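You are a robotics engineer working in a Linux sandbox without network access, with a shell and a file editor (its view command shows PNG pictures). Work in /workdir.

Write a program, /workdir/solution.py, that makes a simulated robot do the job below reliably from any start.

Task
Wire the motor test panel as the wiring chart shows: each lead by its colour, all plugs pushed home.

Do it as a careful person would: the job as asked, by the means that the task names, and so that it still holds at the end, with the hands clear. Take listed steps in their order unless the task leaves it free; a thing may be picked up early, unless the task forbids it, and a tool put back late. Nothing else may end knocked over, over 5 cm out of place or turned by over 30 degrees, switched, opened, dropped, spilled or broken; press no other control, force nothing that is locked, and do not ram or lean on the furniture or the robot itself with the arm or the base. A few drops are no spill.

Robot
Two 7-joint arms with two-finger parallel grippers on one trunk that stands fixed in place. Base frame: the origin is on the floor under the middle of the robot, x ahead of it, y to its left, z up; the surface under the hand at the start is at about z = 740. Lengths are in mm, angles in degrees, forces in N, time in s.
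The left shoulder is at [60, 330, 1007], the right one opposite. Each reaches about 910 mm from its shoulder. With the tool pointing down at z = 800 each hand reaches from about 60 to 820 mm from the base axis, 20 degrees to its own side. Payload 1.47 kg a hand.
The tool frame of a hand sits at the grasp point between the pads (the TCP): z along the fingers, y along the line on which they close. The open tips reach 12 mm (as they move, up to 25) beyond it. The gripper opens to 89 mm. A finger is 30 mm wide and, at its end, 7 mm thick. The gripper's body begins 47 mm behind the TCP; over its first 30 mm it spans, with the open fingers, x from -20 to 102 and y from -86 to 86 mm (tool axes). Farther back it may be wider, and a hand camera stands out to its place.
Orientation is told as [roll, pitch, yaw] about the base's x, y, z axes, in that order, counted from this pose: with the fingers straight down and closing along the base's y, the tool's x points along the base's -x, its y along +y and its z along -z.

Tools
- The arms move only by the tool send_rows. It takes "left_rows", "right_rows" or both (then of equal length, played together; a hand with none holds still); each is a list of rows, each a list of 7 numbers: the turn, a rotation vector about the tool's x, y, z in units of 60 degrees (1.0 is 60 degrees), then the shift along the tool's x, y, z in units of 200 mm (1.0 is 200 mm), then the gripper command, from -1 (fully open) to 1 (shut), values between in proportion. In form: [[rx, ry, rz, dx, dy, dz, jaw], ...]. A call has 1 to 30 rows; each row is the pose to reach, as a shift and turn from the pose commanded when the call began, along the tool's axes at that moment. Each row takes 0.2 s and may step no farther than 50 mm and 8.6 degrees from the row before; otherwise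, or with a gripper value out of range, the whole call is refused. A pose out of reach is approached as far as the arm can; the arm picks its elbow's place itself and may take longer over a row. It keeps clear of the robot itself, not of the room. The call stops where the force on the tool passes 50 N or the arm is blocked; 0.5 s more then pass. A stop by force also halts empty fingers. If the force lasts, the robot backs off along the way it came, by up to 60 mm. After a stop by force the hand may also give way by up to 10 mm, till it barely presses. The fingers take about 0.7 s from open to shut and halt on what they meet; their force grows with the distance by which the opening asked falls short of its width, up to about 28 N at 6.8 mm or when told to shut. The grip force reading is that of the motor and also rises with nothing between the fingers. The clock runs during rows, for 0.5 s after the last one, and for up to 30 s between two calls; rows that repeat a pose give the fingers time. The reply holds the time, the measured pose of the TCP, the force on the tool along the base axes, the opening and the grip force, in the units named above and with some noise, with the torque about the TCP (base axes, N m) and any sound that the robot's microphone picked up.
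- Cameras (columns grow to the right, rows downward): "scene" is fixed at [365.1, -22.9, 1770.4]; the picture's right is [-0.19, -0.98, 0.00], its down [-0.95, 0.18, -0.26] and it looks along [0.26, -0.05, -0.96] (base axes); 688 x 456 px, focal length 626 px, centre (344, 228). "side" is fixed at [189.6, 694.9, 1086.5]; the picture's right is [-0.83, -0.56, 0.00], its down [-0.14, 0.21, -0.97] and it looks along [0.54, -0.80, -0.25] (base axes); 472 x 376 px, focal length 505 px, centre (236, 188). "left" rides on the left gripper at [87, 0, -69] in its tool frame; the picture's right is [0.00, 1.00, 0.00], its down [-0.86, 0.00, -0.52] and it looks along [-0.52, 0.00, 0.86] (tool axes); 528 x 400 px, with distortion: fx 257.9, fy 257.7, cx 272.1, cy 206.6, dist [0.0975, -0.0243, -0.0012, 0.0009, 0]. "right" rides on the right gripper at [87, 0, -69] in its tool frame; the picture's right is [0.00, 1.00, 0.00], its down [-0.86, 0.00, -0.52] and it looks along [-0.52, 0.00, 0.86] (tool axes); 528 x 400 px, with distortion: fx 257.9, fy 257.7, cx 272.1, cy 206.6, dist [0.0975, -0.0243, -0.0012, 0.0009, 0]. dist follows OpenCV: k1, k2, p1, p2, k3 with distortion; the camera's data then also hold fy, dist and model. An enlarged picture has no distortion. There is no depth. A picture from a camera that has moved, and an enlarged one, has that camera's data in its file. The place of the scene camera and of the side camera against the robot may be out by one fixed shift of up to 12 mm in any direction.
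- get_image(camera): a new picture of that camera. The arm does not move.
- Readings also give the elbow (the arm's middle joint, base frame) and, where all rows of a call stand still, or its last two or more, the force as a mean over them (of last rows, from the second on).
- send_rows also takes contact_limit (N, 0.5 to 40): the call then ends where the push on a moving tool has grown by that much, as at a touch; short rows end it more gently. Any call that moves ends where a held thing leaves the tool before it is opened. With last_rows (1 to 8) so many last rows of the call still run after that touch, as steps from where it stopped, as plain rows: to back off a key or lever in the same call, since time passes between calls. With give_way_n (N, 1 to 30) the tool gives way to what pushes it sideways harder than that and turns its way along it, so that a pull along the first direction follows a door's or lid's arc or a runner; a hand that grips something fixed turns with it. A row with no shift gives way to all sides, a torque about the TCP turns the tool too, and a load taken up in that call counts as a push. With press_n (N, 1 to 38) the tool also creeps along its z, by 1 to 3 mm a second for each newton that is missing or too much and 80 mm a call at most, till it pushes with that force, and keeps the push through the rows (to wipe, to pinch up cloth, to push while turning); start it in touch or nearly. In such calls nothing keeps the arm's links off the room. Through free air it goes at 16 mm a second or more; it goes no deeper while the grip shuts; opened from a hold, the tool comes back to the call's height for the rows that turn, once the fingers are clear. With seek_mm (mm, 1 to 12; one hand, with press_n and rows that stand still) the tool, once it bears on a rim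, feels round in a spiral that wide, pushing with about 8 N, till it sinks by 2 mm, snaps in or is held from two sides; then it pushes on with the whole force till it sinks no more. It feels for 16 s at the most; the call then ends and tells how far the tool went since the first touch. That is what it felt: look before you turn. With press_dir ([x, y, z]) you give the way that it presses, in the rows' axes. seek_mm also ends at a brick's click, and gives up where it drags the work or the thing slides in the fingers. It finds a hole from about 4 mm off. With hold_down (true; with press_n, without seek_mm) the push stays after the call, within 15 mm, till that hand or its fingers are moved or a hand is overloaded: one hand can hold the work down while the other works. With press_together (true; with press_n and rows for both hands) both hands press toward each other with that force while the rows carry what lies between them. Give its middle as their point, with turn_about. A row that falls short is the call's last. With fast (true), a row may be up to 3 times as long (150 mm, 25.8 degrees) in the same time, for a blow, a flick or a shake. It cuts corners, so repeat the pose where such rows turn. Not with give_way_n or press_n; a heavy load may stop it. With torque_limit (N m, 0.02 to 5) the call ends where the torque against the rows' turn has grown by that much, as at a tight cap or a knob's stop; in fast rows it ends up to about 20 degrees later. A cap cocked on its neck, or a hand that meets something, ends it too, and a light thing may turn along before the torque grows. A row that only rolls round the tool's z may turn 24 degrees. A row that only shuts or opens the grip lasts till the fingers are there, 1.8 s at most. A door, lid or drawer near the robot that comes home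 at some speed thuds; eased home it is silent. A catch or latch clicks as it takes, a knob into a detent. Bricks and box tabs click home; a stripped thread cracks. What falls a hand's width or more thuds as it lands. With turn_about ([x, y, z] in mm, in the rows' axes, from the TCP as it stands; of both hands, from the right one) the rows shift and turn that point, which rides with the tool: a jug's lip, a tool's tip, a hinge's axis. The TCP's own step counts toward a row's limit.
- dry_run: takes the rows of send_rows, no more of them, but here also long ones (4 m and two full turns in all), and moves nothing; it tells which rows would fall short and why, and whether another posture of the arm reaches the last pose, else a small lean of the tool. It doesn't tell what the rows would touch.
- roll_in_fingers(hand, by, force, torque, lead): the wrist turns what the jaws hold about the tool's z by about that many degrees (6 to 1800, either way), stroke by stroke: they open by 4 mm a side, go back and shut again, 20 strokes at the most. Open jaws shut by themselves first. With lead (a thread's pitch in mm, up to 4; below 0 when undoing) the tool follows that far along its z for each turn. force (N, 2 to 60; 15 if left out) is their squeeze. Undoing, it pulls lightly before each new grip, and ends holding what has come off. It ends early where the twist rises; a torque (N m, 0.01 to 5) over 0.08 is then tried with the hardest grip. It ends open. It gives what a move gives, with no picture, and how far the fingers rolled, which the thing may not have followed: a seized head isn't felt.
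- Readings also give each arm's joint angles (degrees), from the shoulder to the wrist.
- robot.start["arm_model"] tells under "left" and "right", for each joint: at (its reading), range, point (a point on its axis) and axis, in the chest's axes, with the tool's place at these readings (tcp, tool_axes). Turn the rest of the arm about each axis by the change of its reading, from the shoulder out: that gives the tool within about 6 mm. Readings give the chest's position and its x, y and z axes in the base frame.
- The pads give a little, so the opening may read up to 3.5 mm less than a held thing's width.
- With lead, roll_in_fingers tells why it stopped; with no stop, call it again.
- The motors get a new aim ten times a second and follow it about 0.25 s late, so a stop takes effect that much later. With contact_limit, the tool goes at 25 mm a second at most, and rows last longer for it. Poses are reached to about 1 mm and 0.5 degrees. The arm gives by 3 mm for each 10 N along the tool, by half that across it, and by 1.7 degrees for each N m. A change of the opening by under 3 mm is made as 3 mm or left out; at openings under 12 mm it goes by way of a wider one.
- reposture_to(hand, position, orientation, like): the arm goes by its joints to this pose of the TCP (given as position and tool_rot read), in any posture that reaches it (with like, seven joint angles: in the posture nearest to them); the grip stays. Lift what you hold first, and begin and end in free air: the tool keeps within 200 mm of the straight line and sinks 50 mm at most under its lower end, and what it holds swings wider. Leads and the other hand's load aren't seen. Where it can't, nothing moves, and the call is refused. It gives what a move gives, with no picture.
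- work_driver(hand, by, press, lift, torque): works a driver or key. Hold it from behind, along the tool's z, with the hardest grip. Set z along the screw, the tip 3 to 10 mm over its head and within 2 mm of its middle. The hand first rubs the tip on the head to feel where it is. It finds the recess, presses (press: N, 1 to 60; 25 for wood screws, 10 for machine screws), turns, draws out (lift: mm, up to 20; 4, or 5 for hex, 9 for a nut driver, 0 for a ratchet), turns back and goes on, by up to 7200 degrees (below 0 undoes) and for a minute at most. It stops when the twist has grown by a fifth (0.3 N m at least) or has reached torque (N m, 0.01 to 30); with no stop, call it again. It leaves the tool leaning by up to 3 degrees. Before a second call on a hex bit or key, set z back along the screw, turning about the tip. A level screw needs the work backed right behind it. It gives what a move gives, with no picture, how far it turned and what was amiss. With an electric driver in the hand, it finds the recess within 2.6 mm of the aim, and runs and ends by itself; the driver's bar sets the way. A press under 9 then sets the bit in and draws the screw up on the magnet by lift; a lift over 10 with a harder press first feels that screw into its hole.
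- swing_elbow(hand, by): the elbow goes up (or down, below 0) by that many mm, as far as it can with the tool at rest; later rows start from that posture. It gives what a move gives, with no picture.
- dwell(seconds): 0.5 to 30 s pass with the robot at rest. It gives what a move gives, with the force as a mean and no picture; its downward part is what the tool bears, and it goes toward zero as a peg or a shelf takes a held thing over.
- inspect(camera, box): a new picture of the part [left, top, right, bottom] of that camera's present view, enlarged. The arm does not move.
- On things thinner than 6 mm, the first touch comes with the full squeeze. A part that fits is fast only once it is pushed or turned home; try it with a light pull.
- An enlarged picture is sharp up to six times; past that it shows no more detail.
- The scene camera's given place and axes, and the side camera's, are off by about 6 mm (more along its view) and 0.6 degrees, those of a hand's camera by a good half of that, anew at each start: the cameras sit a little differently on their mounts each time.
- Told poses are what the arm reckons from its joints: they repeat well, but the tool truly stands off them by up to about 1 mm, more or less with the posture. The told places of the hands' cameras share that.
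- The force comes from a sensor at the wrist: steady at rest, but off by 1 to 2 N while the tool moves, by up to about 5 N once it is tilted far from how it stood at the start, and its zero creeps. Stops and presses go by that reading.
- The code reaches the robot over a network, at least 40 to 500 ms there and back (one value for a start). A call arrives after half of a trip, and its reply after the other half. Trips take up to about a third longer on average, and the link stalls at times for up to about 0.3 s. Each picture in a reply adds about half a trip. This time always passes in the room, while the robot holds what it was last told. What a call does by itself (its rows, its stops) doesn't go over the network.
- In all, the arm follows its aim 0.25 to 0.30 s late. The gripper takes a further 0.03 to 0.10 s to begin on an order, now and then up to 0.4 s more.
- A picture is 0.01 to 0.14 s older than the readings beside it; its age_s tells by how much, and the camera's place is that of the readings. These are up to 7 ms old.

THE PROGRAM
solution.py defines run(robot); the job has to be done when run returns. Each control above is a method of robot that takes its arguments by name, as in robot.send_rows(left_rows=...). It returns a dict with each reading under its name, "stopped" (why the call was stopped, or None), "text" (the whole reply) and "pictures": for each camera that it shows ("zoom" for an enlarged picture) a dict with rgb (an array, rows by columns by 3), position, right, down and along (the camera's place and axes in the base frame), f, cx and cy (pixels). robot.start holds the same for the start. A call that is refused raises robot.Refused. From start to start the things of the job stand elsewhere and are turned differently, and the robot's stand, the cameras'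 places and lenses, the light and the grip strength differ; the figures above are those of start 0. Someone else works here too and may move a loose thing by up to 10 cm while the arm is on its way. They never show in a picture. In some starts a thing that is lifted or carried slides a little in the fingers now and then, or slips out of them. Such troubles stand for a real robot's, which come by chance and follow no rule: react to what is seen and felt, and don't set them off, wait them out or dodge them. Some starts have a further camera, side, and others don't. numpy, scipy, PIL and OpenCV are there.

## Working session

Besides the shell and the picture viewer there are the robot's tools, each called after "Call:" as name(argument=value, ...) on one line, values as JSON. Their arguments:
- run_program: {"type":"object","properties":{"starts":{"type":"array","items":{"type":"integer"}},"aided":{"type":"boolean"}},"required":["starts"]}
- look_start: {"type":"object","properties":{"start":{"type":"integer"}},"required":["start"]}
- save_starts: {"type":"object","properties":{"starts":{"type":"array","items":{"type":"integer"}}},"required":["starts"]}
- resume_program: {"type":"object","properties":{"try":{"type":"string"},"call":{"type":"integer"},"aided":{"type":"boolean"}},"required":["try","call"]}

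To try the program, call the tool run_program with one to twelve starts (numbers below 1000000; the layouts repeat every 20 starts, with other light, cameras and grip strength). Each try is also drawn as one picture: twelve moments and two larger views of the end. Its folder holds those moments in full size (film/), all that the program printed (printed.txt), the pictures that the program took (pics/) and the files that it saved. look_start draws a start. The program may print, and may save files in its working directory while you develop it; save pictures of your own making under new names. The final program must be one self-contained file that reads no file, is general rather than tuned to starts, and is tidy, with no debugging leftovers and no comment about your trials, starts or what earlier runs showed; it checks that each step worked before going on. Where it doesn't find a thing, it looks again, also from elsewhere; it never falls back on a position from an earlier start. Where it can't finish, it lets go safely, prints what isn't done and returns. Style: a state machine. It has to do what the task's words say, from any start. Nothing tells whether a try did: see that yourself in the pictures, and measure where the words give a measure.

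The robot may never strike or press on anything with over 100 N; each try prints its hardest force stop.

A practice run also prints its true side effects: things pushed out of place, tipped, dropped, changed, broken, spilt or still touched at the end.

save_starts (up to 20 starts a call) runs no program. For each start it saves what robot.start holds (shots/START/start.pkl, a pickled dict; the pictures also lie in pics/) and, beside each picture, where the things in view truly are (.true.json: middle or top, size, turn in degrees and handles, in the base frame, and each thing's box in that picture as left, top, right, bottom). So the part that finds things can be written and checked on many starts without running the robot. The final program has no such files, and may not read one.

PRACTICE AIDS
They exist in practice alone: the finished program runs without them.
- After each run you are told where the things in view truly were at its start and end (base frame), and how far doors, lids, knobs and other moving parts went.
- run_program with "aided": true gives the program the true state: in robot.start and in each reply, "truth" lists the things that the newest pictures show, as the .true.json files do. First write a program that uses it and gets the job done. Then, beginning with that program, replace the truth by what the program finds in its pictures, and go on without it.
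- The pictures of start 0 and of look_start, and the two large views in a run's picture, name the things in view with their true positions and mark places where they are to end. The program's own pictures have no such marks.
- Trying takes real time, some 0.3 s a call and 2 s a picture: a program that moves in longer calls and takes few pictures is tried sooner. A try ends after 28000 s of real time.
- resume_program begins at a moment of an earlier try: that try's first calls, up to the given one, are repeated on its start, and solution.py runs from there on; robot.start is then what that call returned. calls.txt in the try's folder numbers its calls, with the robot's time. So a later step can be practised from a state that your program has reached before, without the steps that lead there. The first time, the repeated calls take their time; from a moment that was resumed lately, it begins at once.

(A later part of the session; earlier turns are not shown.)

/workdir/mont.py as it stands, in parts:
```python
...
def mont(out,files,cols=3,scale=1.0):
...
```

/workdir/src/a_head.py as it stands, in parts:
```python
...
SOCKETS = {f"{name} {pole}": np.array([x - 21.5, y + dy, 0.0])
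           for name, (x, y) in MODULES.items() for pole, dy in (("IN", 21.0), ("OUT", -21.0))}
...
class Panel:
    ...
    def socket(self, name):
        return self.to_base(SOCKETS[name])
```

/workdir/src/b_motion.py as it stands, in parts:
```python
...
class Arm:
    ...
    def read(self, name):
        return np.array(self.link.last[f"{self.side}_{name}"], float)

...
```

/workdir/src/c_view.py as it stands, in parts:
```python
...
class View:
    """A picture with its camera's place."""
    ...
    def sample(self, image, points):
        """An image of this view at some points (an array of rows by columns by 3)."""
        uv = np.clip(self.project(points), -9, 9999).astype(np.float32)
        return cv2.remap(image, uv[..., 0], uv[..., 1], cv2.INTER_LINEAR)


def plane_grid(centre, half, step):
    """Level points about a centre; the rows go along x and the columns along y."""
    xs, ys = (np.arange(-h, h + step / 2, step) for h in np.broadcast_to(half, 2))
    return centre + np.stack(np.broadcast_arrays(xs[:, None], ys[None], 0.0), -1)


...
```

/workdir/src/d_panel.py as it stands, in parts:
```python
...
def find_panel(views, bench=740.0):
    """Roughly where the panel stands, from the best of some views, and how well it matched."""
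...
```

```bash
cd /workdir && cat runs/010_start0/log.txt | cut -c1-230; cat > ld.py <<'E'
import pickle,cv2,numpy as np
def load(run):
    out=[]
    with open(f'/workdir/runs/{run}/shots.pk','rb') as f:
        while True:
            try: p=pickle.load(f)
            except EOFError: break
            p['rgb']=np.ascontiguousarray(cv2.imdecode(np.frombuffer(p.pop('png'),np.uint8),1)[:,:,::-1]); out.append(p)
    return out
E
python3 - <<'E'
import sys; sys.path.insert(0,'/workdir')
from ld import *; from mont import mont
S=load('010_start0'); print([(s['tag'],s['cam']) for s in S])
mont('/workdir/v/m.png',[s['rgb'][:,:,::-1] for s in S if s['tag'] in('panel','wide')],4,0.9)
E
```

```text
1 get_image {'camera': 'left'} []
2 get_image {'camera': 'right'} []
3 t=3.7 repo l [309.8, 360.3, 1057.2] [0.0, 0.1, 89.9] F[0.4 0.1 0.4] g88.8 q[  1 -46  -5 139  -4  86 -92] el[-113  337 1249] like_err 2  
4 t=5.6 repo r [310.0, -359.9, 1057.5] [0.2, -0.2, 45.2] F[0.4 0.4 0.1] g88.8 q[-37 -49  19 139  14  89 110] el[ -80 -204 1237] like_err 0  
5 t=8.4 repo l [540.6, 243.1, 1095.3] [-6.0, -1.5, 168.9] F[ 0.2 -0.5  0.3] g88.8 q[19  4 -6 92 -6 87  2] el[ 129  312 1296] like_err 5  
6 t=11.2 repo l [631.2, -35.7, 955.1] [-0.1, 21.2, -120.2] F[ 0.5 -0.4 -0.3] g88.8 q[ 47  53 -16  43  -8  87  97] el[ 253  148 1143] like_err 1  
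7 inspect {'camera': 'left', 'box': [80, 53, 448, 331]} [panel]
8 t=13.8 repo l [656.4, 0.9, 919.6] [10.1, 5.3, -179.1] F[ 0.7 -0.3  0.2] g88.8 q[20 38 11 75  0 58 28] el[ 264  247 1207] like_err 0  
9 t=16.1 repo l [616.2, 7.1, 950.9] [-0.1, 31.0, 119.9] F[-0.1 -0.2 -0.1] g88.8 q[ -6  22  37 107   8  29 -41] el[ 213  315 1262] like_err 1  
10 inspect {'camera': 'left', 'box': [85, 64, 455, 345]} [panel]
11 t=18.3 repo l [528.2, -89.8, 940.9] [0.1, -19.0, 29.8] F[1.2 0.  0.4] g88.8 q[ 24  33  32  83 -38  70 -84] el[ 228  223 1229] like_err 0  
12 inspect {'camera': 'left', 'box': [142, 86, 394, 277]} [panel]
13 t=20.5 repo l [494.5, -138.4, 899.4] [-20.6, 21.7, 74.4] F[ 0.6 -0.4  0.1] g88.8 q[ 17  24  31 113 -11  18 -50] el[ 207  258 1256] like_err 1  
14 t=22.6 repo l [544.8, 26.0, 919.0] [0.0, 56.2, 150.0] F[ 1.1 -0.1 -0.2] g88.8 q[ 12  15  26 143  17 -34 -16] el[ 176  282 1277] like_err 2  
15 inspect {'camera': 'left', 'box': [123, 117, 414, 338]} [panel]
16 t=25.0 repo l [642.6, 88.1, 860.1] [25.5, 7.6, -140.6] F[0.9 0.4 0.1] g88.8 q[ 29  25  -7 113  26  18  38] el[ 211  253 1251] like_err 1  
17 t=26.9 repo l [636.3, 83.8, 951.0] [0.0, -14.1, -90.0] F[ 0.4 -0.1 -0.1] g88.8 q[ 47  34 -40  82  37  71  91] el[ 217  208 1229] like_err 2  
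18 inspect {'camera': 'left', 'box': [153, 90, 384, 265]} [panel]
19 t=28.9 repo l [556.5, 164.0, 971.8] [0.3, 30.6, -89.7] F[1.  0.3 0.6] g88.8 q[ 77  35 -62  91   2  80 107] el[ 148  155 1232] like_err 1  
20 inspect {'camera': 'left', 'box': [0, 0, 528, 400]} [wide]
21 inspect {'camera': 'left', 'box': [156, 240, 252, 313]} [plug]
22 inspect {'camera': 'left', 'box': [139, 271, 238, 346]} [plug]
23 inspect {'camera': 'left', 'box': [280, 91, 377, 164]} [plug]
24 inspect {'camera': 'left', 'box': [297, 121, 393, 193]} [plug]
25 t=32.5 repo l [525.8, 172.9, 915.2] [-0.2, 11.0, -179.7] F[0.4 0.5 0.5] g88.8 q[116 -18 -92 126 -31  46  42] el[ 147  389 1286] like_err 2  
26 inspect {'camera': 'left', 'box': [0, 0, 528, 400]} [wide]
27 inspect {'camera': 'left', 'box': [279, 193, 380, 269]} [plug]
28 inspect {'camera': 'left', 'box': [316, 210, 413, 284]} [plug]
29 inspect {'camera': 'left', 'box': [33, 0, 196, 124]} [plug]
30 inspect {'camera': 'left', 'box': [89, 0, 222, 101]} [plug]
31 t=36.0 repo l [309.9, 360.0, 1056.9] [0.0, 0.1, 179.9] F[0.5 0.1 0.4] g88.8 q[ 58 -64 -35 136 -32 100  34] el[ -44  552 1175] like_err 0  
32 t=38.0 repo r [493.1, -201.5, 1135.1] [-22.8, 29.7, 71.1] F[ 1.1  0.4 -0.7] g88.8 q[-72 -53  68 100  16  84  98] el[  36 -103 1199] like_err 1  
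33 t=39.9 repo r [616.7, 7.2, 950.6] [-0.1, 31.2, 120.0] F[ 0.9 -0.2 -0.7] g88.8 q[-107  -58  117   62   18   80   85] el[ 182  -94 1141] like_err 1  
34 inspect {'camera': 'right', 'box': [87, 64, 459, 345]} [panel]
35 t=42.7 repo r [632.8, -27.8, 939.7] [-3.9, 9.8, -177.8] F[-0.4  0.7  0. ] g88.8 q[-114  -39  128   85   34   61    6] el[ 184 -157 1215] like_err 0  
36 t=45.2 repo r [616.4, -60.6, 951.0] [-0.1, 31.1, -119.9] F[-1.5  1.2 -0.7] g88.8 q[-121  -20  138  108   51   42  -73] el[ 160 -232 1270] like_err 1  
37 inspect {'camera': 'right', 'box': [87, 64, 458, 345]} [panel]
38 t=47.3 repo r [528.2, 35.1, 941.0] [-0.1, -18.9, -30.0] F[ 0.2  0.6 -0.4] g88.8 q[ -93  -31  127   97    8   57 -114] el[ 110 -154 1242] like_err 2  
39 inspect {'camera': 'right', 'box': [149, 84, 401, 276]} [panel]
40 t=50.4 repo r [544.1, -80.0, 918.1] [0.0, 56.0, -149.9] F[-2.8  2.4 -0.8] g88.8 q[-35  26  71 147  28 -39 -40] el[ 205 -371 1264] like_err 4  
41 inspect {'camera': 'right', 'box': [127, 114, 420, 336]} [panel]
42 t=52.9 repo r [659.3, -217.3, 960.0] [-40.1, 27.1, 106.6] F[-1.2  1.2 -1.2] g88.8 q[-18  37  59 102  89 -54 -32] el[ 261 -348 1226] like_err 3  
43 t=55.0 repo r [580.1, -123.4, 951.3] [-0.1, -14.1, 60.0] F[-0.8  1.  -0.1] g88.8 q[ -5  51  54  59 146 -73 -22] el[ 309 -310 1168] like_err 2  
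44 inspect {'camera': 'right', 'box': [118, 69, 384, 270]} [panel]
45 t=57.5 repo r [521.8, -237.8, 972.2] [0.1, 30.9, 150.1] F[-0.1  0.9 -0.8] g88.8 q[-28  26  71 109 118 -65 -82] el[ 211 -355 1262] like_err 1  
46 inspect {'camera': 'right', 'box': [0, 0, 528, 400]} [wide]
47 inspect {'camera': 'right', 'box': [174, 227, 304, 325]} [plug]
48 inspect {'camera': 'right', 'box': [205, 210, 333, 307]} [plug]
49 inspect {'camera': 'right', 'box': [138, 74, 269, 174]} [plug]
50 inspect {'camera': 'right', 'box': [172, 67, 303, 167]} [plug]
51 inspect {'camera': 'right', 'box': [278, 69, 411, 170]} [plug]
52 inspect {'camera': 'right', 'box': [310, 53, 445, 156]} [plug]
53 t=61.5 repo r [669.4, -152.3, 1035.3] [-3.7, 57.0, -161.9] F[-3.   1.9 -1. ] g88.8 q[-31  13  58 120  61 -10 -66] el[ 162 -339 1287] like_err 4  
54 t=63.6 repo r [516.2, -210.1, 915.5] [0.0, 11.2, -120.1] F[-0.8  0.7  0.1] g88.8 q[-28  -1  40 129  13  45 -57] el[ 106 -316 1301] like_err 1  
55 inspect {'camera': 'right', 'box': [0, 0, 528, 400]} [wide]
56 inspect {'camera': 'right', 'box': [154, 99, 320, 224]} [plug]
57 inspect {'camera': 'right', 'box': [186, 142, 334, 255]} [plug]
58 inspect {'camera': 'right', 'box': [328, 32, 528, 184]} [plug]
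59 inspect {'camera': 'right', 'box': [354, 91, 528, 223]} [plug]
60 inspect {'camera': 'right', 'box': [355, 232, 477, 325]} [plug]
61 inspect {'camera': 'right', 'box': [370, 265, 482, 351]} [plug]
62 t=67.3 repo r [309.7, -360.4, 1056.9] [0.2, 0.2, -135.2] F[0.1 0.  0.1] g88.8 q[-21 -46   9 139   7  86 -60] el[-102 -259 1247] like_err 1  
[('', 'left'), ('', 'right'), ('panel', 'left'), ('panel', 'left'), ('panel', 'left'), ('panel', 'left'), ('panel', 'left'), ('wide', 'left'), ('plug', 'left'), ('plug', 'left'), ('plug', 'left'), ('plug', 'left'), ('wide', 'left'), ('plug', 'left'), ('plug', 'left'), ('plug', 'left'), ('plug', 'left'), ('panel', 'right'), ('panel', 'right'), ('panel', 'right'), ('panel', 'right'), ('panel', 'right'), ('wide', 'right'), ('plug', 'right'), ('plug', 'right'), ('plug', 'right'), ('plug', 'right'), ('plug', 'right'), ('plug', 'right'), ('wide', 'right'), ('plug', 'right'), ('plug', 'right'), ('plug', 'right'), ('plug', 'right'), ('plug', 'right'), ('plug', 'right')]
```

View /workdir/v/m.png

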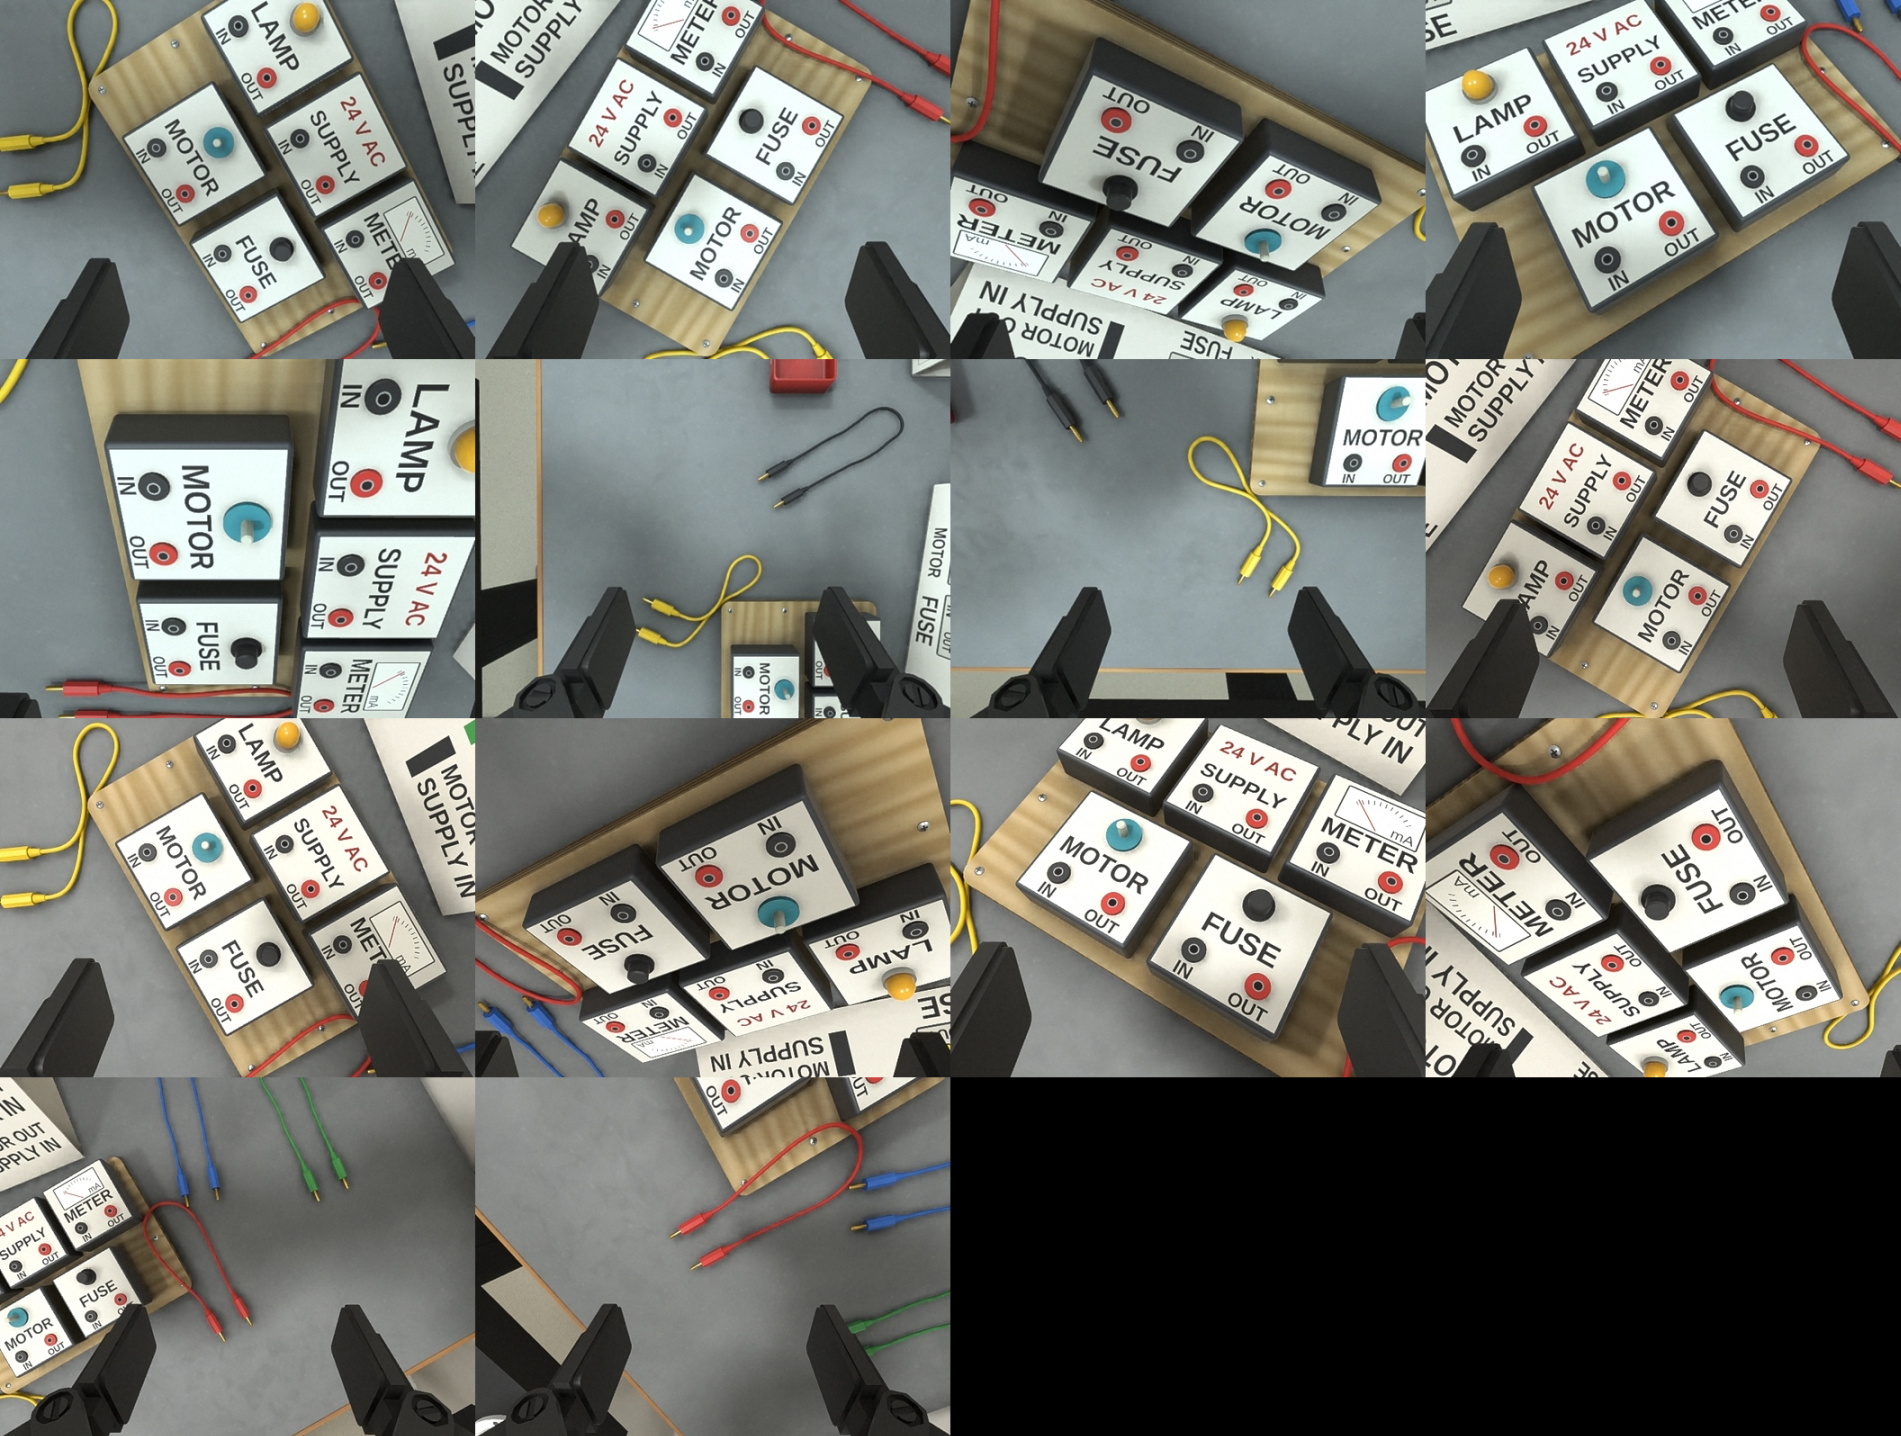

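Call:
run_program(starts=[1,7,9,13,17,19,23,44], aided=true)

```text
start 1: the program ran to its end; ended at 67 s after 61 calls; force stops 0; side effects: none; picture: runs/011_start1/film.png
truly, at the start (base frame, mm): red lead middle [462.0, -313.0, 743.0]; red plug middle [368.0, -245.0, 746.0], turned -114.0 degrees; red plug middle [353.0, -286.0, 746.0], turned -115.0 degrees; yellow lead middle [462.0, 75.0, 747.0]; yellow plug middle [398.0, 59.0, 746.0], turned -118.0 degrees; yellow plug middle [378.0, 21.0, 746.0], turned -118.0 degrees; blue lead middle [667.0, -254.0, 743.0]; blue plug middle [552.0, -257.0, 746.0], turned -78.0 degrees; blue plug middle [562.0, -299.0, 746.0], turned -77.0 degrees; green lead middle [539.0, -320.0, 744.0]; green plug middle [428.0, -345.0, 746.0], turned -65.0 degrees; green plug middle [447.0, -391.0, 746.0], turned -58.0 degrees; black lead middle [528.0, 115.0, 743.0]; black plug middle [429.0, 172.0, 746.0], turned -109.0 degrees; black plug middle [415.0, 131.0, 746.0], turned -109.0 degrees; red scrap tray middle [562.0, 405.0, 755.0], turned -90.0 degrees
truly, at the end (base frame, mm): red lead middle [462.0, -313.0, 743.0]; red plug middle [368.0, -245.0, 746.0], turned -114.0 degrees; red plug middle [353.0, -286.0, 746.0], turned -115.0 degrees; yellow lead middle [462.0, 75.0, 747.0]; yellow plug middle [398.0, 59.0, 746.0], turned -118.0 degrees; yellow plug middle [378.0, 21.0, 746.0], turned -118.0 degrees; blue lead middle [667.0, -254.0, 743.0]; blue plug middle [552.0, -257.0, 746.0], turned -78.0 degrees; blue plug middle [562.0, -299.0, 746.0], turned -77.0 degrees; green lead middle [539.0, -320.0, 744.0]; green plug middle [428.0, -345.0, 746.0], turned -65.0 degrees; green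 plug middle [447.0, -391.0, 746.0], turned -58.0 degrees; black lead middle [528.0, 115.0, 743.0]; black plug middle [429.0, 172.0, 746.0], turned -109.0 degrees; black plug middle [415.0, 131.0, 746.0], turned -109.0 degrees; melted brown coupler middle [472.0, 430.0, 747.0], turned -90.0 degrees
[543. -84. 785.   0.]
left (60, 90, 120) (0, 10) True 3.8
left (-60, -90, -120) (0, 10) True 2.9
left (150, 180, 210) (50, 40) True 1.4
left (0, 30, -30) (-25, -15) True 1.7
left (120, 90) (45, 35) True 1.6
wide True
wide True
right (60, 90, 120) (0, 10) True 2.8
right (-60, -90, -120) (0, 10) True 2.3
right (150, 180, 210) (50, 40) True 1.0
right (0, 30, -30) (-25, -15) True 2.1
right (120, 90) (45, 35) True 1.3
wide True
wide True

start 7: the program ran to its end; ended at 59 s after 61 calls; force stops 0; side effects: none; picture: runs/011_start7/film.png
truly, at the start (base frame, mm): red lead middle [605.0, -280.0, 743.0]; red plug middle [511.0, -214.0, 746.0], turned -114.0 degrees; red plug middle [493.0, -254.0, 746.0], turned -114.0 degrees; yellow lead middle [702.0, 309.0, 743.0]; yellow plug middle [590.0, 286.0, 746.0], turned -67.0 degrees; yellow plug middle [606.0, 246.0, 746.0], turned -67.0 degrees; blue lead middle [548.0, -66.0, 743.0]; blue plug middle [471.0, -1.0, 746.0], turned -71.0 degrees; blue plug middle [484.0, -42.0, 746.0], turned -71.0 degrees; green lead middle [708.0, -310.0, 743.0]; green plug middle [597.0, -280.0, 746.0], turned -94.0 degrees; green plug middle [594.0, -322.0, 746.0], turned -95.0 degrees; black lead middle [607.0, 428.0, 743.0]; black plug middle [497.0, 396.0, 746.0], turned -63.0 degrees; black plug middle [517.0, 358.0, 746.0], turned -63.0 degrees; melted brown coupler middle [572.0, 580.0, 747.0], turned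 -90.0 degrees
truly, at the end (base frame, mm): red lead middle [605.0, -280.0, 743.0]; red plug middle [511.0, -214.0, 746.0], turned -114.0 degrees; red plug middle [493.0, -254.0, 746.0], turned -114.0 degrees; yellow lead middle [702.0, 309.0, 743.0]; yellow plug middle [590.0, 286.0, 746.0], turned -67.0 degrees; yellow plug middle [606.0, 246.0, 746.0], turned -67.0 degrees; blue lead middle [548.0, -66.0, 743.0]; blue plug middle [471.0, -1.0, 746.0], turned -71.0 degrees; blue plug middle [484.0, -42.0, 746.0], turned -71.0 degrees; green lead middle [708.0, -310.0, 743.0]; green plug middle [597.0, -280.0, 746.0], turned -94.0 degrees; green plug middle [594.0, -322.0, 746.0], turned -95.0 degrees; black lead middle [607.0, 428.0, 743.0]; black plug middle [497.0, 396.0, 746.0], turned -63.0 degrees; black plug middle [517.0, 358.0, 746.0], turned -63.0 degrees
[639.  75. 785.   0.]
left (60, 90, 120) (0, 10) True 3.9
left (-60, -90, -120) (0, 10) True 2.8
left (150, 180, 210) (50, 40) True 2.1
left (0, 30, -30) (-25, -15) True 3.3
left (120, 90) (45, 35) True 2.9
wide True
wide True
right (60, 90, 120) (0, 10) False 0.0
right (-60, -90, -120) (0, 10) True 1.2
right (150, 180, 210) (50, 40) True 1.1
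right (0, 30, -30) (-25, -15) True 2.3
right (120, 90) (45, 35) True 2.4
wide True
wide True

start 9: the program ran to its end; ended at 80 s after 63 calls; force stops 0; side effects: none; picture: runs/011_start9/film.png
truly, at the start (base frame, mm): red lead middle [540.0, -189.0, 743.0]; red plug middle [442.0, -141.0, 746.0], turned -105.0 degrees; red plug middle [430.0, -182.0, 746.0], turned -105.0 degrees; yellow lead middle [515.0, 195.0, 743.0]; yellow plug middle [404.0, 214.0, 746.0], turned -93.0 degrees; yellow plug middle [402.0, 172.0, 746.0], turned -93.0 degrees; blue lead middle [722.0, -236.0, 743.0]; blue plug middle [624.0, -176.0, 746.0], turned -111.0 degrees; blue plug middle [609.0, -216.0, 746.0], turned -111.0 degrees; green lead middle [694.0, -350.0, 743.0]; green plug middle [581.0, -329.0, 746.0], turned -90.0 degrees; green plug middle [581.0, -372.0, 746.0], turned -90.0 degrees; black lead middle [601.0, 199.0, 743.0]; black plug middle [499.0, 241.0, 746.0], turned -109.0 degrees; black plug middle [485.0, 200.0, 746.0], turned -109.0 degrees; melted brown coupler middle [522.0, 530.0, 747.0], turned -90.0 degrees
truly, at the end (base frame, mm): red lead middle [540.0, -189.0, 743.0]; red plug middle [442.0, -141.0, 746.0], turned -105.0 degrees; red plug middle [430.0, -182.0, 746.0], turned -105.0 degrees; yellow lead middle [515.0, 195.0, 743.0]; yellow plug middle [404.0, 214.0, 746.0], turned -93.0 degrees; yellow plug middle [402.0, 172.0, 746.0], turned -93.0 degrees; blue lead middle [722.0, -236.0, 743.0]; blue plug middle [624.0, -176.0, 746.0], turned -111.0 degrees; blue plug middle [609.0, -216.0, 746.0], turned -111.0 degrees; green lead middle [694.0, -350.0, 743.0]; green plug middle [581.0, -329.0,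 746.0], turned -90.0 degrees; green plug middle [581.0, -372.0, 746.0], turned -90.0 degrees; black lead middle [601.0, 199.0, 743.0]; black plug middle [499.0, 241.0, 746.0], turned -109.0 degrees; black plug middle [485.0, 200.0, 746.0], turned -109.0 degrees; melted brown coupler middle [522.0, 530.0, 747.0], turned -90.0 degrees
[591.  24. 785.   0.]
left (60, 90, 120) (0, 10) True 3.7
left (-60, -90, -120) (0, 10) True 3.1
left (150, 180, 210) (50, 40) True 1.3
left (0, 30, -30) (-25, -15) True 2.3
left (120, 90) (45, 35) True 2.6
wide True
wide True
right (60, 90, 120) (0, 10) True 3.2
right (-60, -90, -120) (0, 10) True 2.3
right (150, 180, 210) (50, 40) True 1.7
right (0, 30, -30) (-25, -15) True 2.7
right (120, 90) (45, 35) True 2.3
wide True
wide True

start 13: the program ran to its end; ended at 66 s after 62 calls; force stops 0; side effects: none; picture: runs/011_start13/film.png
truly, at the start (base frame, mm): red lead middle [504.0, -247.0, 743.0]; red plug middle [388.0, -258.0, 746.0], turned -55.0 degrees; red plug middle [412.0, -293.0, 746.0], turned -55.0 degrees; yellow lead middle [610.0, 234.0, 743.0]; yellow plug middle [498.0, 258.0, 746.0], turned -91.0 degrees; yellow plug middle [497.0, 215.0, 746.0], turned -91.0 degrees; blue lead middle [641.0, -192.0, 745.0]; blue plug middle [550.0, -174.0, 746.0], turned -98.0 degrees; blue plug middle [544.0, -217.0, 746.0], turned -98.0 degrees; green lead middle [682.0, -423.0, 743.0]; green plug middle [573.0, -385.0, 746.0], turned -98.0 degrees; green plug middle [567.0, -428.0, 746.0], turned -98.0 degrees; black lead middle [704.0, 247.0, 744.0]; black plug middle [600.0, 274.0, 746.0], turned -90.0 degrees; black plug middle [585.0, 234.0, 746.0], turned -90.0 degrees; red scrap tray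 middle [562.0, 505.0, 755.0], turned -90.0 degrees
truly, at the end (base frame, mm): red lead middle [504.0, -247.0, 743.0]; red plug middle [388.0, -258.0, 746.0], turned -55.0 degrees; red plug middle [412.0, -293.0, 746.0], turned -55.0 degrees; yellow lead middle [610.0, 234.0, 743.0]; yellow plug middle [498.0, 258.0, 746.0], turned -91.0 degrees; yellow plug middle [497.0, 215.0, 746.0], turned -91.0 degrees; blue lead middle [641.0, -192.0, 745.0]; blue plug middle [550.0, -174.0, 746.0], turned -98.0 degrees; blue plug middle [544.0, -217.0, 746.0], turned -98.0 degrees; green lead middle [682.0, -423.0, 743.0]; green plug middle [573.0, -385.0, 746.0], turned -98.0 degrees; green plug middle [567.0, -428.0, 746.0], turned -98.0 degrees; black lead middle [704.0, 247.0, 744.0]; black plug middle [600.0, 274.0, 746.0], turned -90.0 degrees; black plug middle [585.0, 234.0, 746.0], turned -90.0 degrees; melted brown coupler middle [472.0, 530.0, 747.0], turned -90.0 degrees
[546.  24. 785.   0.]
left (60, 90, 120) (0, 10) True 3.7
left (-60, -90, -120) (0, 10) True 2.8
left (150, 180, 210) (50, 40) True 1.4
left (0, 30, -30) (-25, -15) True 2.7
left (120, 90) (45, 35) True 2.3
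wide True
wide True
right (60, 90, 120) (0, 10) True 3.2
right (-60, -90, -120) (0, 10) True 2.5
right (150, 180, 210) (50, 40) True 1.2
right (0, 30, -30) (-25, -15) True 2.5
right (120, 90) (45, 35) True 2.4
wide True
wide True

start 17: the program ran to its end; ended at 56 s after 55 calls; force stops 0; side effects: none; picture: runs/011_start17/film.png
truly, at the start (base frame, mm): red lead middle [615.0, -178.0, 743.0]; red plug middle [503.0, -156.0, 746.0], turned -90.0 degrees; red plug middle [503.0, -199.0, 746.0], turned -90.0 degrees; yellow lead middle [744.0, 296.0, 754.0]; yellow plug middle [667.0, 273.0, 746.0], turned -65.0 degrees; yellow plug middle [685.0, 234.0, 746.0], turned -65.0 degrees; blue lead middle [603.0, -72.0, 753.0]; blue plug middle [495.0, -68.0, 746.0], turned -81.0 degrees; blue plug middle [502.0, -111.0, 746.0], turned -81.0 degrees; green lead middle [727.0, -299.0, 743.0]; green plug middle [613.0, -308.0, 746.0], turned -74.0 degrees; green plug middle [625.0, -350.0, 746.0], turned -74.0 degrees; black lead middle [635.0, 280.0, 743.0]; black plug middle [534.0, 264.0, 746.0], turned -92.0 degrees; black plug middle [532.0, 222.0, 746.0], turned -89.0 degrees
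truly, at the end (base frame, mm): red lead middle [615.0, -178.0, 743.0]; red plug middle [503.0, -156.0, 746.0], turned -90.0 degrees; red plug middle [503.0, -199.0, 746.0], turned -90.0 degrees; yellow lead middle [744.0, 296.0, 754.0]; yellow plug middle [667.0, 273.0, 746.0], turned -65.0 degrees; yellow plug middle [685.0, 234.0, 746.0], turned -65.0 degrees; blue lead middle [603.0, -72.0, 753.0]; blue plug middle [495.0, -68.0, 746.0], turned -81.0 degrees; blue plug middle [502.0, -111.0, 746.0], turned -81.0 degrees; green lead middle [727.0, -299.0, 743.0]; green plug middle [613.0, -308.0, 746.0], turned -74.0 degrees; green plug middle [625.0, -350.0, 746.0], turned -74.0 degrees; black lead middle [635.0, 280.0, 743.0]; black plug middle [534.0, 264.0, 746.0], turned -92.0 degrees; black plug middle [532.0, 222.0, 746.0], turned -89.0 degrees
[630.  69. 785.   0.]
left (60, 90, 120) (0, 10) True 3.7
left (-60, -90, -120) (0, 10) True 2.8
left (150, 180, 210) (50, 40) True 1.3
left (0, 30, -30) (-25, -15) True 1.9
left (120, 90) (45, 35) True 2.6
wide True
wide True
right (60, 90, 120) (0, 10) False 0.0
right (-60, -90, -120) (0, 10) True 1.7
right (150, 180, 210) (50, 40) True 1.0
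right (0, 30, -30) (-25, -15) True 2.7
right (120, 90) (45, 35) True 2.3
wide True
wide True

start 19: the program ran to its end; ended at 66 s after 62 calls; force stops 0; side effects: none; picture: runs/011_start19/film.png
truly, at the start (base frame, mm): red lead middle [571.0, -251.0, 743.0]; red plug middle [460.0, -223.0, 746.0], turned -93.0 degrees; red plug middle [458.0, -266.0, 746.0], turned -93.0 degrees; yellow lead middle [574.0, 292.0, 743.0]; yellow plug middle [466.0, 254.0, 746.0], turned -60.0 degrees; yellow plug middle [488.0, 216.0, 746.0], turned -60.0 degrees; blue lead middle [751.0, -140.0, 743.0]; blue plug middle [668.0, -113.0, 746.0], turned -103.0 degrees; blue plug middle [658.0, -155.0, 746.0], turned -103.0 degrees; green lead middle [654.0, -371.0, 743.0]; green plug middle [575.0, -289.0, 746.0], turned -125.0 degrees; green plug middle [550.0, -324.0, 746.0], turned -125.0 degrees; black lead middle [738.0, 411.0, 743.0]; black plug middle [624.0, 420.0, 746.0], turned -84.0 degrees; black plug middle [628.0, 377.0, 746.0], turned -84.0 degrees
truly, at the end (base frame, mm): red lead middle [571.0, -251.0, 743.0]; red plug middle [460.0, -223.0, 746.0], turned -93.0 degrees; red plug middle [458.0, -266.0, 746.0], turned -93.0 degrees; yellow lead middle [574.0, 292.0, 743.0]; yellow plug middle [466.0, 254.0, 746.0], turned -60.0 degrees; yellow plug middle [488.0, 216.0, 746.0], turned -60.0 degrees; blue lead middle [751.0, -140.0, 743.0]; blue plug middle [668.0, -113.0, 746.0], turned -103.0 degrees; blue plug middle [658.0, -155.0, 746.0], turned -103.0 degrees; green lead middle [654.0, -371.0, 743.0]; green plug middle [575.0, -289.0, 746.0], turned -125.0 degrees; green plug middle [550.0, -324.0, 746.0], turned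 -125.0 degrees; black lead middle [738.0, 411.0, 743.0]; black plug middle [624.0, 420.0, 746.0], turned -84.0 degrees; black plug middle [628.0, 377.0, 746.0], turned -84.0 degrees; melted brown coupler middle [522.0, 580.0, 747.0], turned -90.0 degrees
[594.  78. 785.   0.]
left (60, 90, 120) (0, 10) True 3.6
left (-60, -90, -120) (0, 10) True 2.5
left (150, 180, 210) (50, 40) True 1.2
left (0, 30, -30) (-25, -15) True 2.6
left (120, 90) (45, 35) True 1.4
wide True
wide True
right (60, 90, 120) (0, 10) True 4.1
right (-60, -90, -120) (0, 10) True 2.6
right (150, 180, 210) (50, 40) True 1.3
right (0, 30, -30) (-25, -15) True 2.4
right (120, 90) (45, 35) True 2.0
wide True
wide True

start 23: the program ran to its end; ended at 59 s after 64 calls; force stops 0; side effects: none; picture: runs/011_start23/film.png
truly, at the start (base frame, mm): red lead middle [499.0, -288.0, 743.0]; red plug middle [399.0, -233.0, 746.0], turned -108.0 degrees; red plug middle [386.0, -274.0, 746.0], turned -109.0 degrees; yellow lead middle [654.0, 213.0, 752.0]; yellow plug middle [578.0, 226.0, 746.0], turned -116.0 degrees; yellow plug middle [559.0, 187.0, 746.0], turned -116.0 degrees; blue lead middle [449.0, -113.0, 743.0]; blue plug middle [380.0, -34.0, 746.0], turned -85.0 degrees; blue plug middle [384.0, -77.0, 746.0], turned -85.0 degrees; green lead middle [636.0, -368.0, 743.0]; green plug middle [535.0, -306.0, 746.0], turned -113.0 degrees; green plug middle [524.0, -356.0, 746.0], turned -108.0 degrees; black lead middle [491.0, 359.0, 743.0]; black plug middle [381.0, 326.0, 746.0], turned -62.0 degrees; black plug middle [401.0, 288.0, 746.0], turned -62.0 degrees; wiring chart middle [792.0, 61.0, 873.0], turned -88.0 degrees
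truly, at the end (base frame, mm): red lead middle [499.0, -288.0, 743.0]; red plug middle [399.0, -233.0, 746.0], turned -108.0 degrees; red plug middle [386.0, -274.0, 746.0], turned -109.0 degrees; yellow lead middle [654.0, 213.0, 752.0]; yellow plug middle [578.0, 226.0, 746.0], turned -116.0 degrees; yellow plug middle [559.0, 187.0, 746.0], turned -116.0 degrees; blue lead middle [449.0, -113.0, 743.0]; blue plug middle [380.0, -34.0, 746.0], turned -85.0 degrees; blue plug middle [384.0, -77.0, 746.0], turned -85.0 degrees; green lead middle [636.0, -368.0, 743.0]; green plug middle [535.0, -306.0, 746.0], turned -113.0 degrees; green plug middle [524.0, -356.0, 746.0], turned -108.0 degrees; black lead middle [491.0, 359.0, 743.0]; black plug middle [381.0, 326.0, 746.0], turned -62.0 degrees; black plug middle [401.0, 288.0, 746.0], turned -62.0 degrees; red scrap tray middle [562.0, 505.0, 755.0], turned -90.0 degrees
[546.  21. 785.   0.]
left (60, 90, 120) (0, 10) True 3.7
left (-60, -90, -120) (0, 10) True 3.0
left (150, 180, 210) (50, 40) True 1.3
   REFUSED reposture_to it found no way there; nothing moved
   REFUSED reposture_to it found no way there; nothing moved
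   REFUSED reposture_to it found no way there; nothing moved
left (0, 30, -30) (-25, -15) False 1.7
left (120, 90) (45, 35) True 2.4
wide True
wide True
right (60, 90, 120) (0, 10) True 3.7
right (-60, -90, -120) (0, 10) True 2.3
right (150, 180, 210) (50, 40) True 1.1
   REFUSED reposture_to it found no way there; nothing moved
right (0, 30, -30) (-25, -15) True 2.5
right (120, 90) (45, 35) True 1.4
wide True
wide True

start 44: the program ran to its end; ended at 55 s after 59 calls; force stops 0; side effects: none; picture: runs/011_start44/film.png
truly, at the start (base frame, mm): red lead middle [543.0, -299.0, 744.0]; red plug middle [460.0, -217.0, 746.0], turned -99.0 degrees; red plug middle [453.0, -260.0, 746.0], turned -100.0 degrees; yellow lead middle [672.0, 115.0, 744.0]; yellow plug middle [653.0, 136.0, 746.0], turned -86.0 degrees; yellow plug middle [656.0, 93.0, 746.0], turned -87.0 degrees; blue lead middle [758.0, -271.0, 743.0]; blue plug middle [645.0, -251.0, 746.0], turned -89.0 degrees; blue plug middle [646.0, -294.0, 746.0], turned -89.0 degrees; green lead middle [613.0, -356.0, 743.0]; green plug middle [499.0, -365.0, 746.0], turned -75.0 degrees; green plug middle [510.0, -406.0, 746.0], turned -75.0 degrees; black lead middle [631.0, 197.0, 743.0]; black plug middle [529.0, 249.0, 746.0], turned -106.0 degrees; black plug middle [517.0, 208.0, 746.0], turned -106.0 degrees
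truly, at the end (base frame, mm): red lead middle [543.0, -299.0, 744.0]; red plug middle [460.0, -217.0, 746.0], turned -99.0 degrees; red plug middle [453.0, -260.0, 746.0], turned -100.0 degrees; yellow lead middle [672.0, 115.0, 744.0]; yellow plug middle [653.0, 136.0, 746.0], turned -86.0 degrees; yellow plug middle [656.0, 93.0, 746.0], turned -87.0 degrees; blue lead middle [758.0, -271.0, 743.0]; blue plug middle [645.0, -251.0, 746.0], turned -89.0 degrees; blue plug middle [646.0, -294.0, 746.0], turned -89.0 degrees; green lead middle [613.0, -356.0, 743.0]; green plug middle [499.0, -365.0, 746.0], turned -75.0 degrees; green plug middle [510.0, -406.0, 746.0], turned -75.0 degrees; black lead middle [631.0, 197.0, 743.0]; black plug middle [529.0, 249.0, 746.0], turned -106.0 degrees; black plug middle [517.0, 208.0, 746.0], turned -106.0 degrees; melted brown coupler middle [522.0, 430.0, 747.0], turned -90.0 degrees
[591. -69. 785.   0.]
left (60, 90, 120) (0, 10) True 3.9
left (-60, -90, -120) (0, 10) True 2.6
left (150, 180, 210) (50, 40) True 1.2
left (0, 30, -30) (-25, -15) True 2.3
left (120, 90) (45, 35) True 2.3
wide True
wide True
right (60, 90, 120) (0, 10) True 3.1
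right (-60, -90, -120) (0, 10) True 2.6
right (150, 180, 210) (50, 40) True 1.2
right (0, 30, -30) (-25, -15) True 2.1
right (120, 90) (45, 35) True 1.4
wide True
wide True
```

```bash
cd /workdir && cat > b1.py <<'E'
import sys; sys.path.insert(0,'/workdir')
from ld import *; from mont import mont
exec(''.join(open(f'src/{n}.py').read() for n in('a_head','b_motion','c_view','d_panel')))
rows=[]
for run in('010_start0','011_start13','011_start23'):
    S=load(run); V=[View(s) for s in S if s['tag']=='panel']
    panel,sc=find_panel(V[:2]); print(panel.pose,sc)
    for v in V[0:10:2]+V[3:4]:
        for n in SOCKETS:
            rows.append(v.sample(v.rgb,plane_grid(panel.socket(n),14,0.25))[:,:,::-1])
mont('v/m.png',rows,10,0.8)
E
python3 b1.py
```

```text
[648. -30. 785.   0.] 0.5789650082588196
[540.  21. 785.   0.] 0.5212734341621399
[540.  21. 785.   0.] 0.5395706295967102
```

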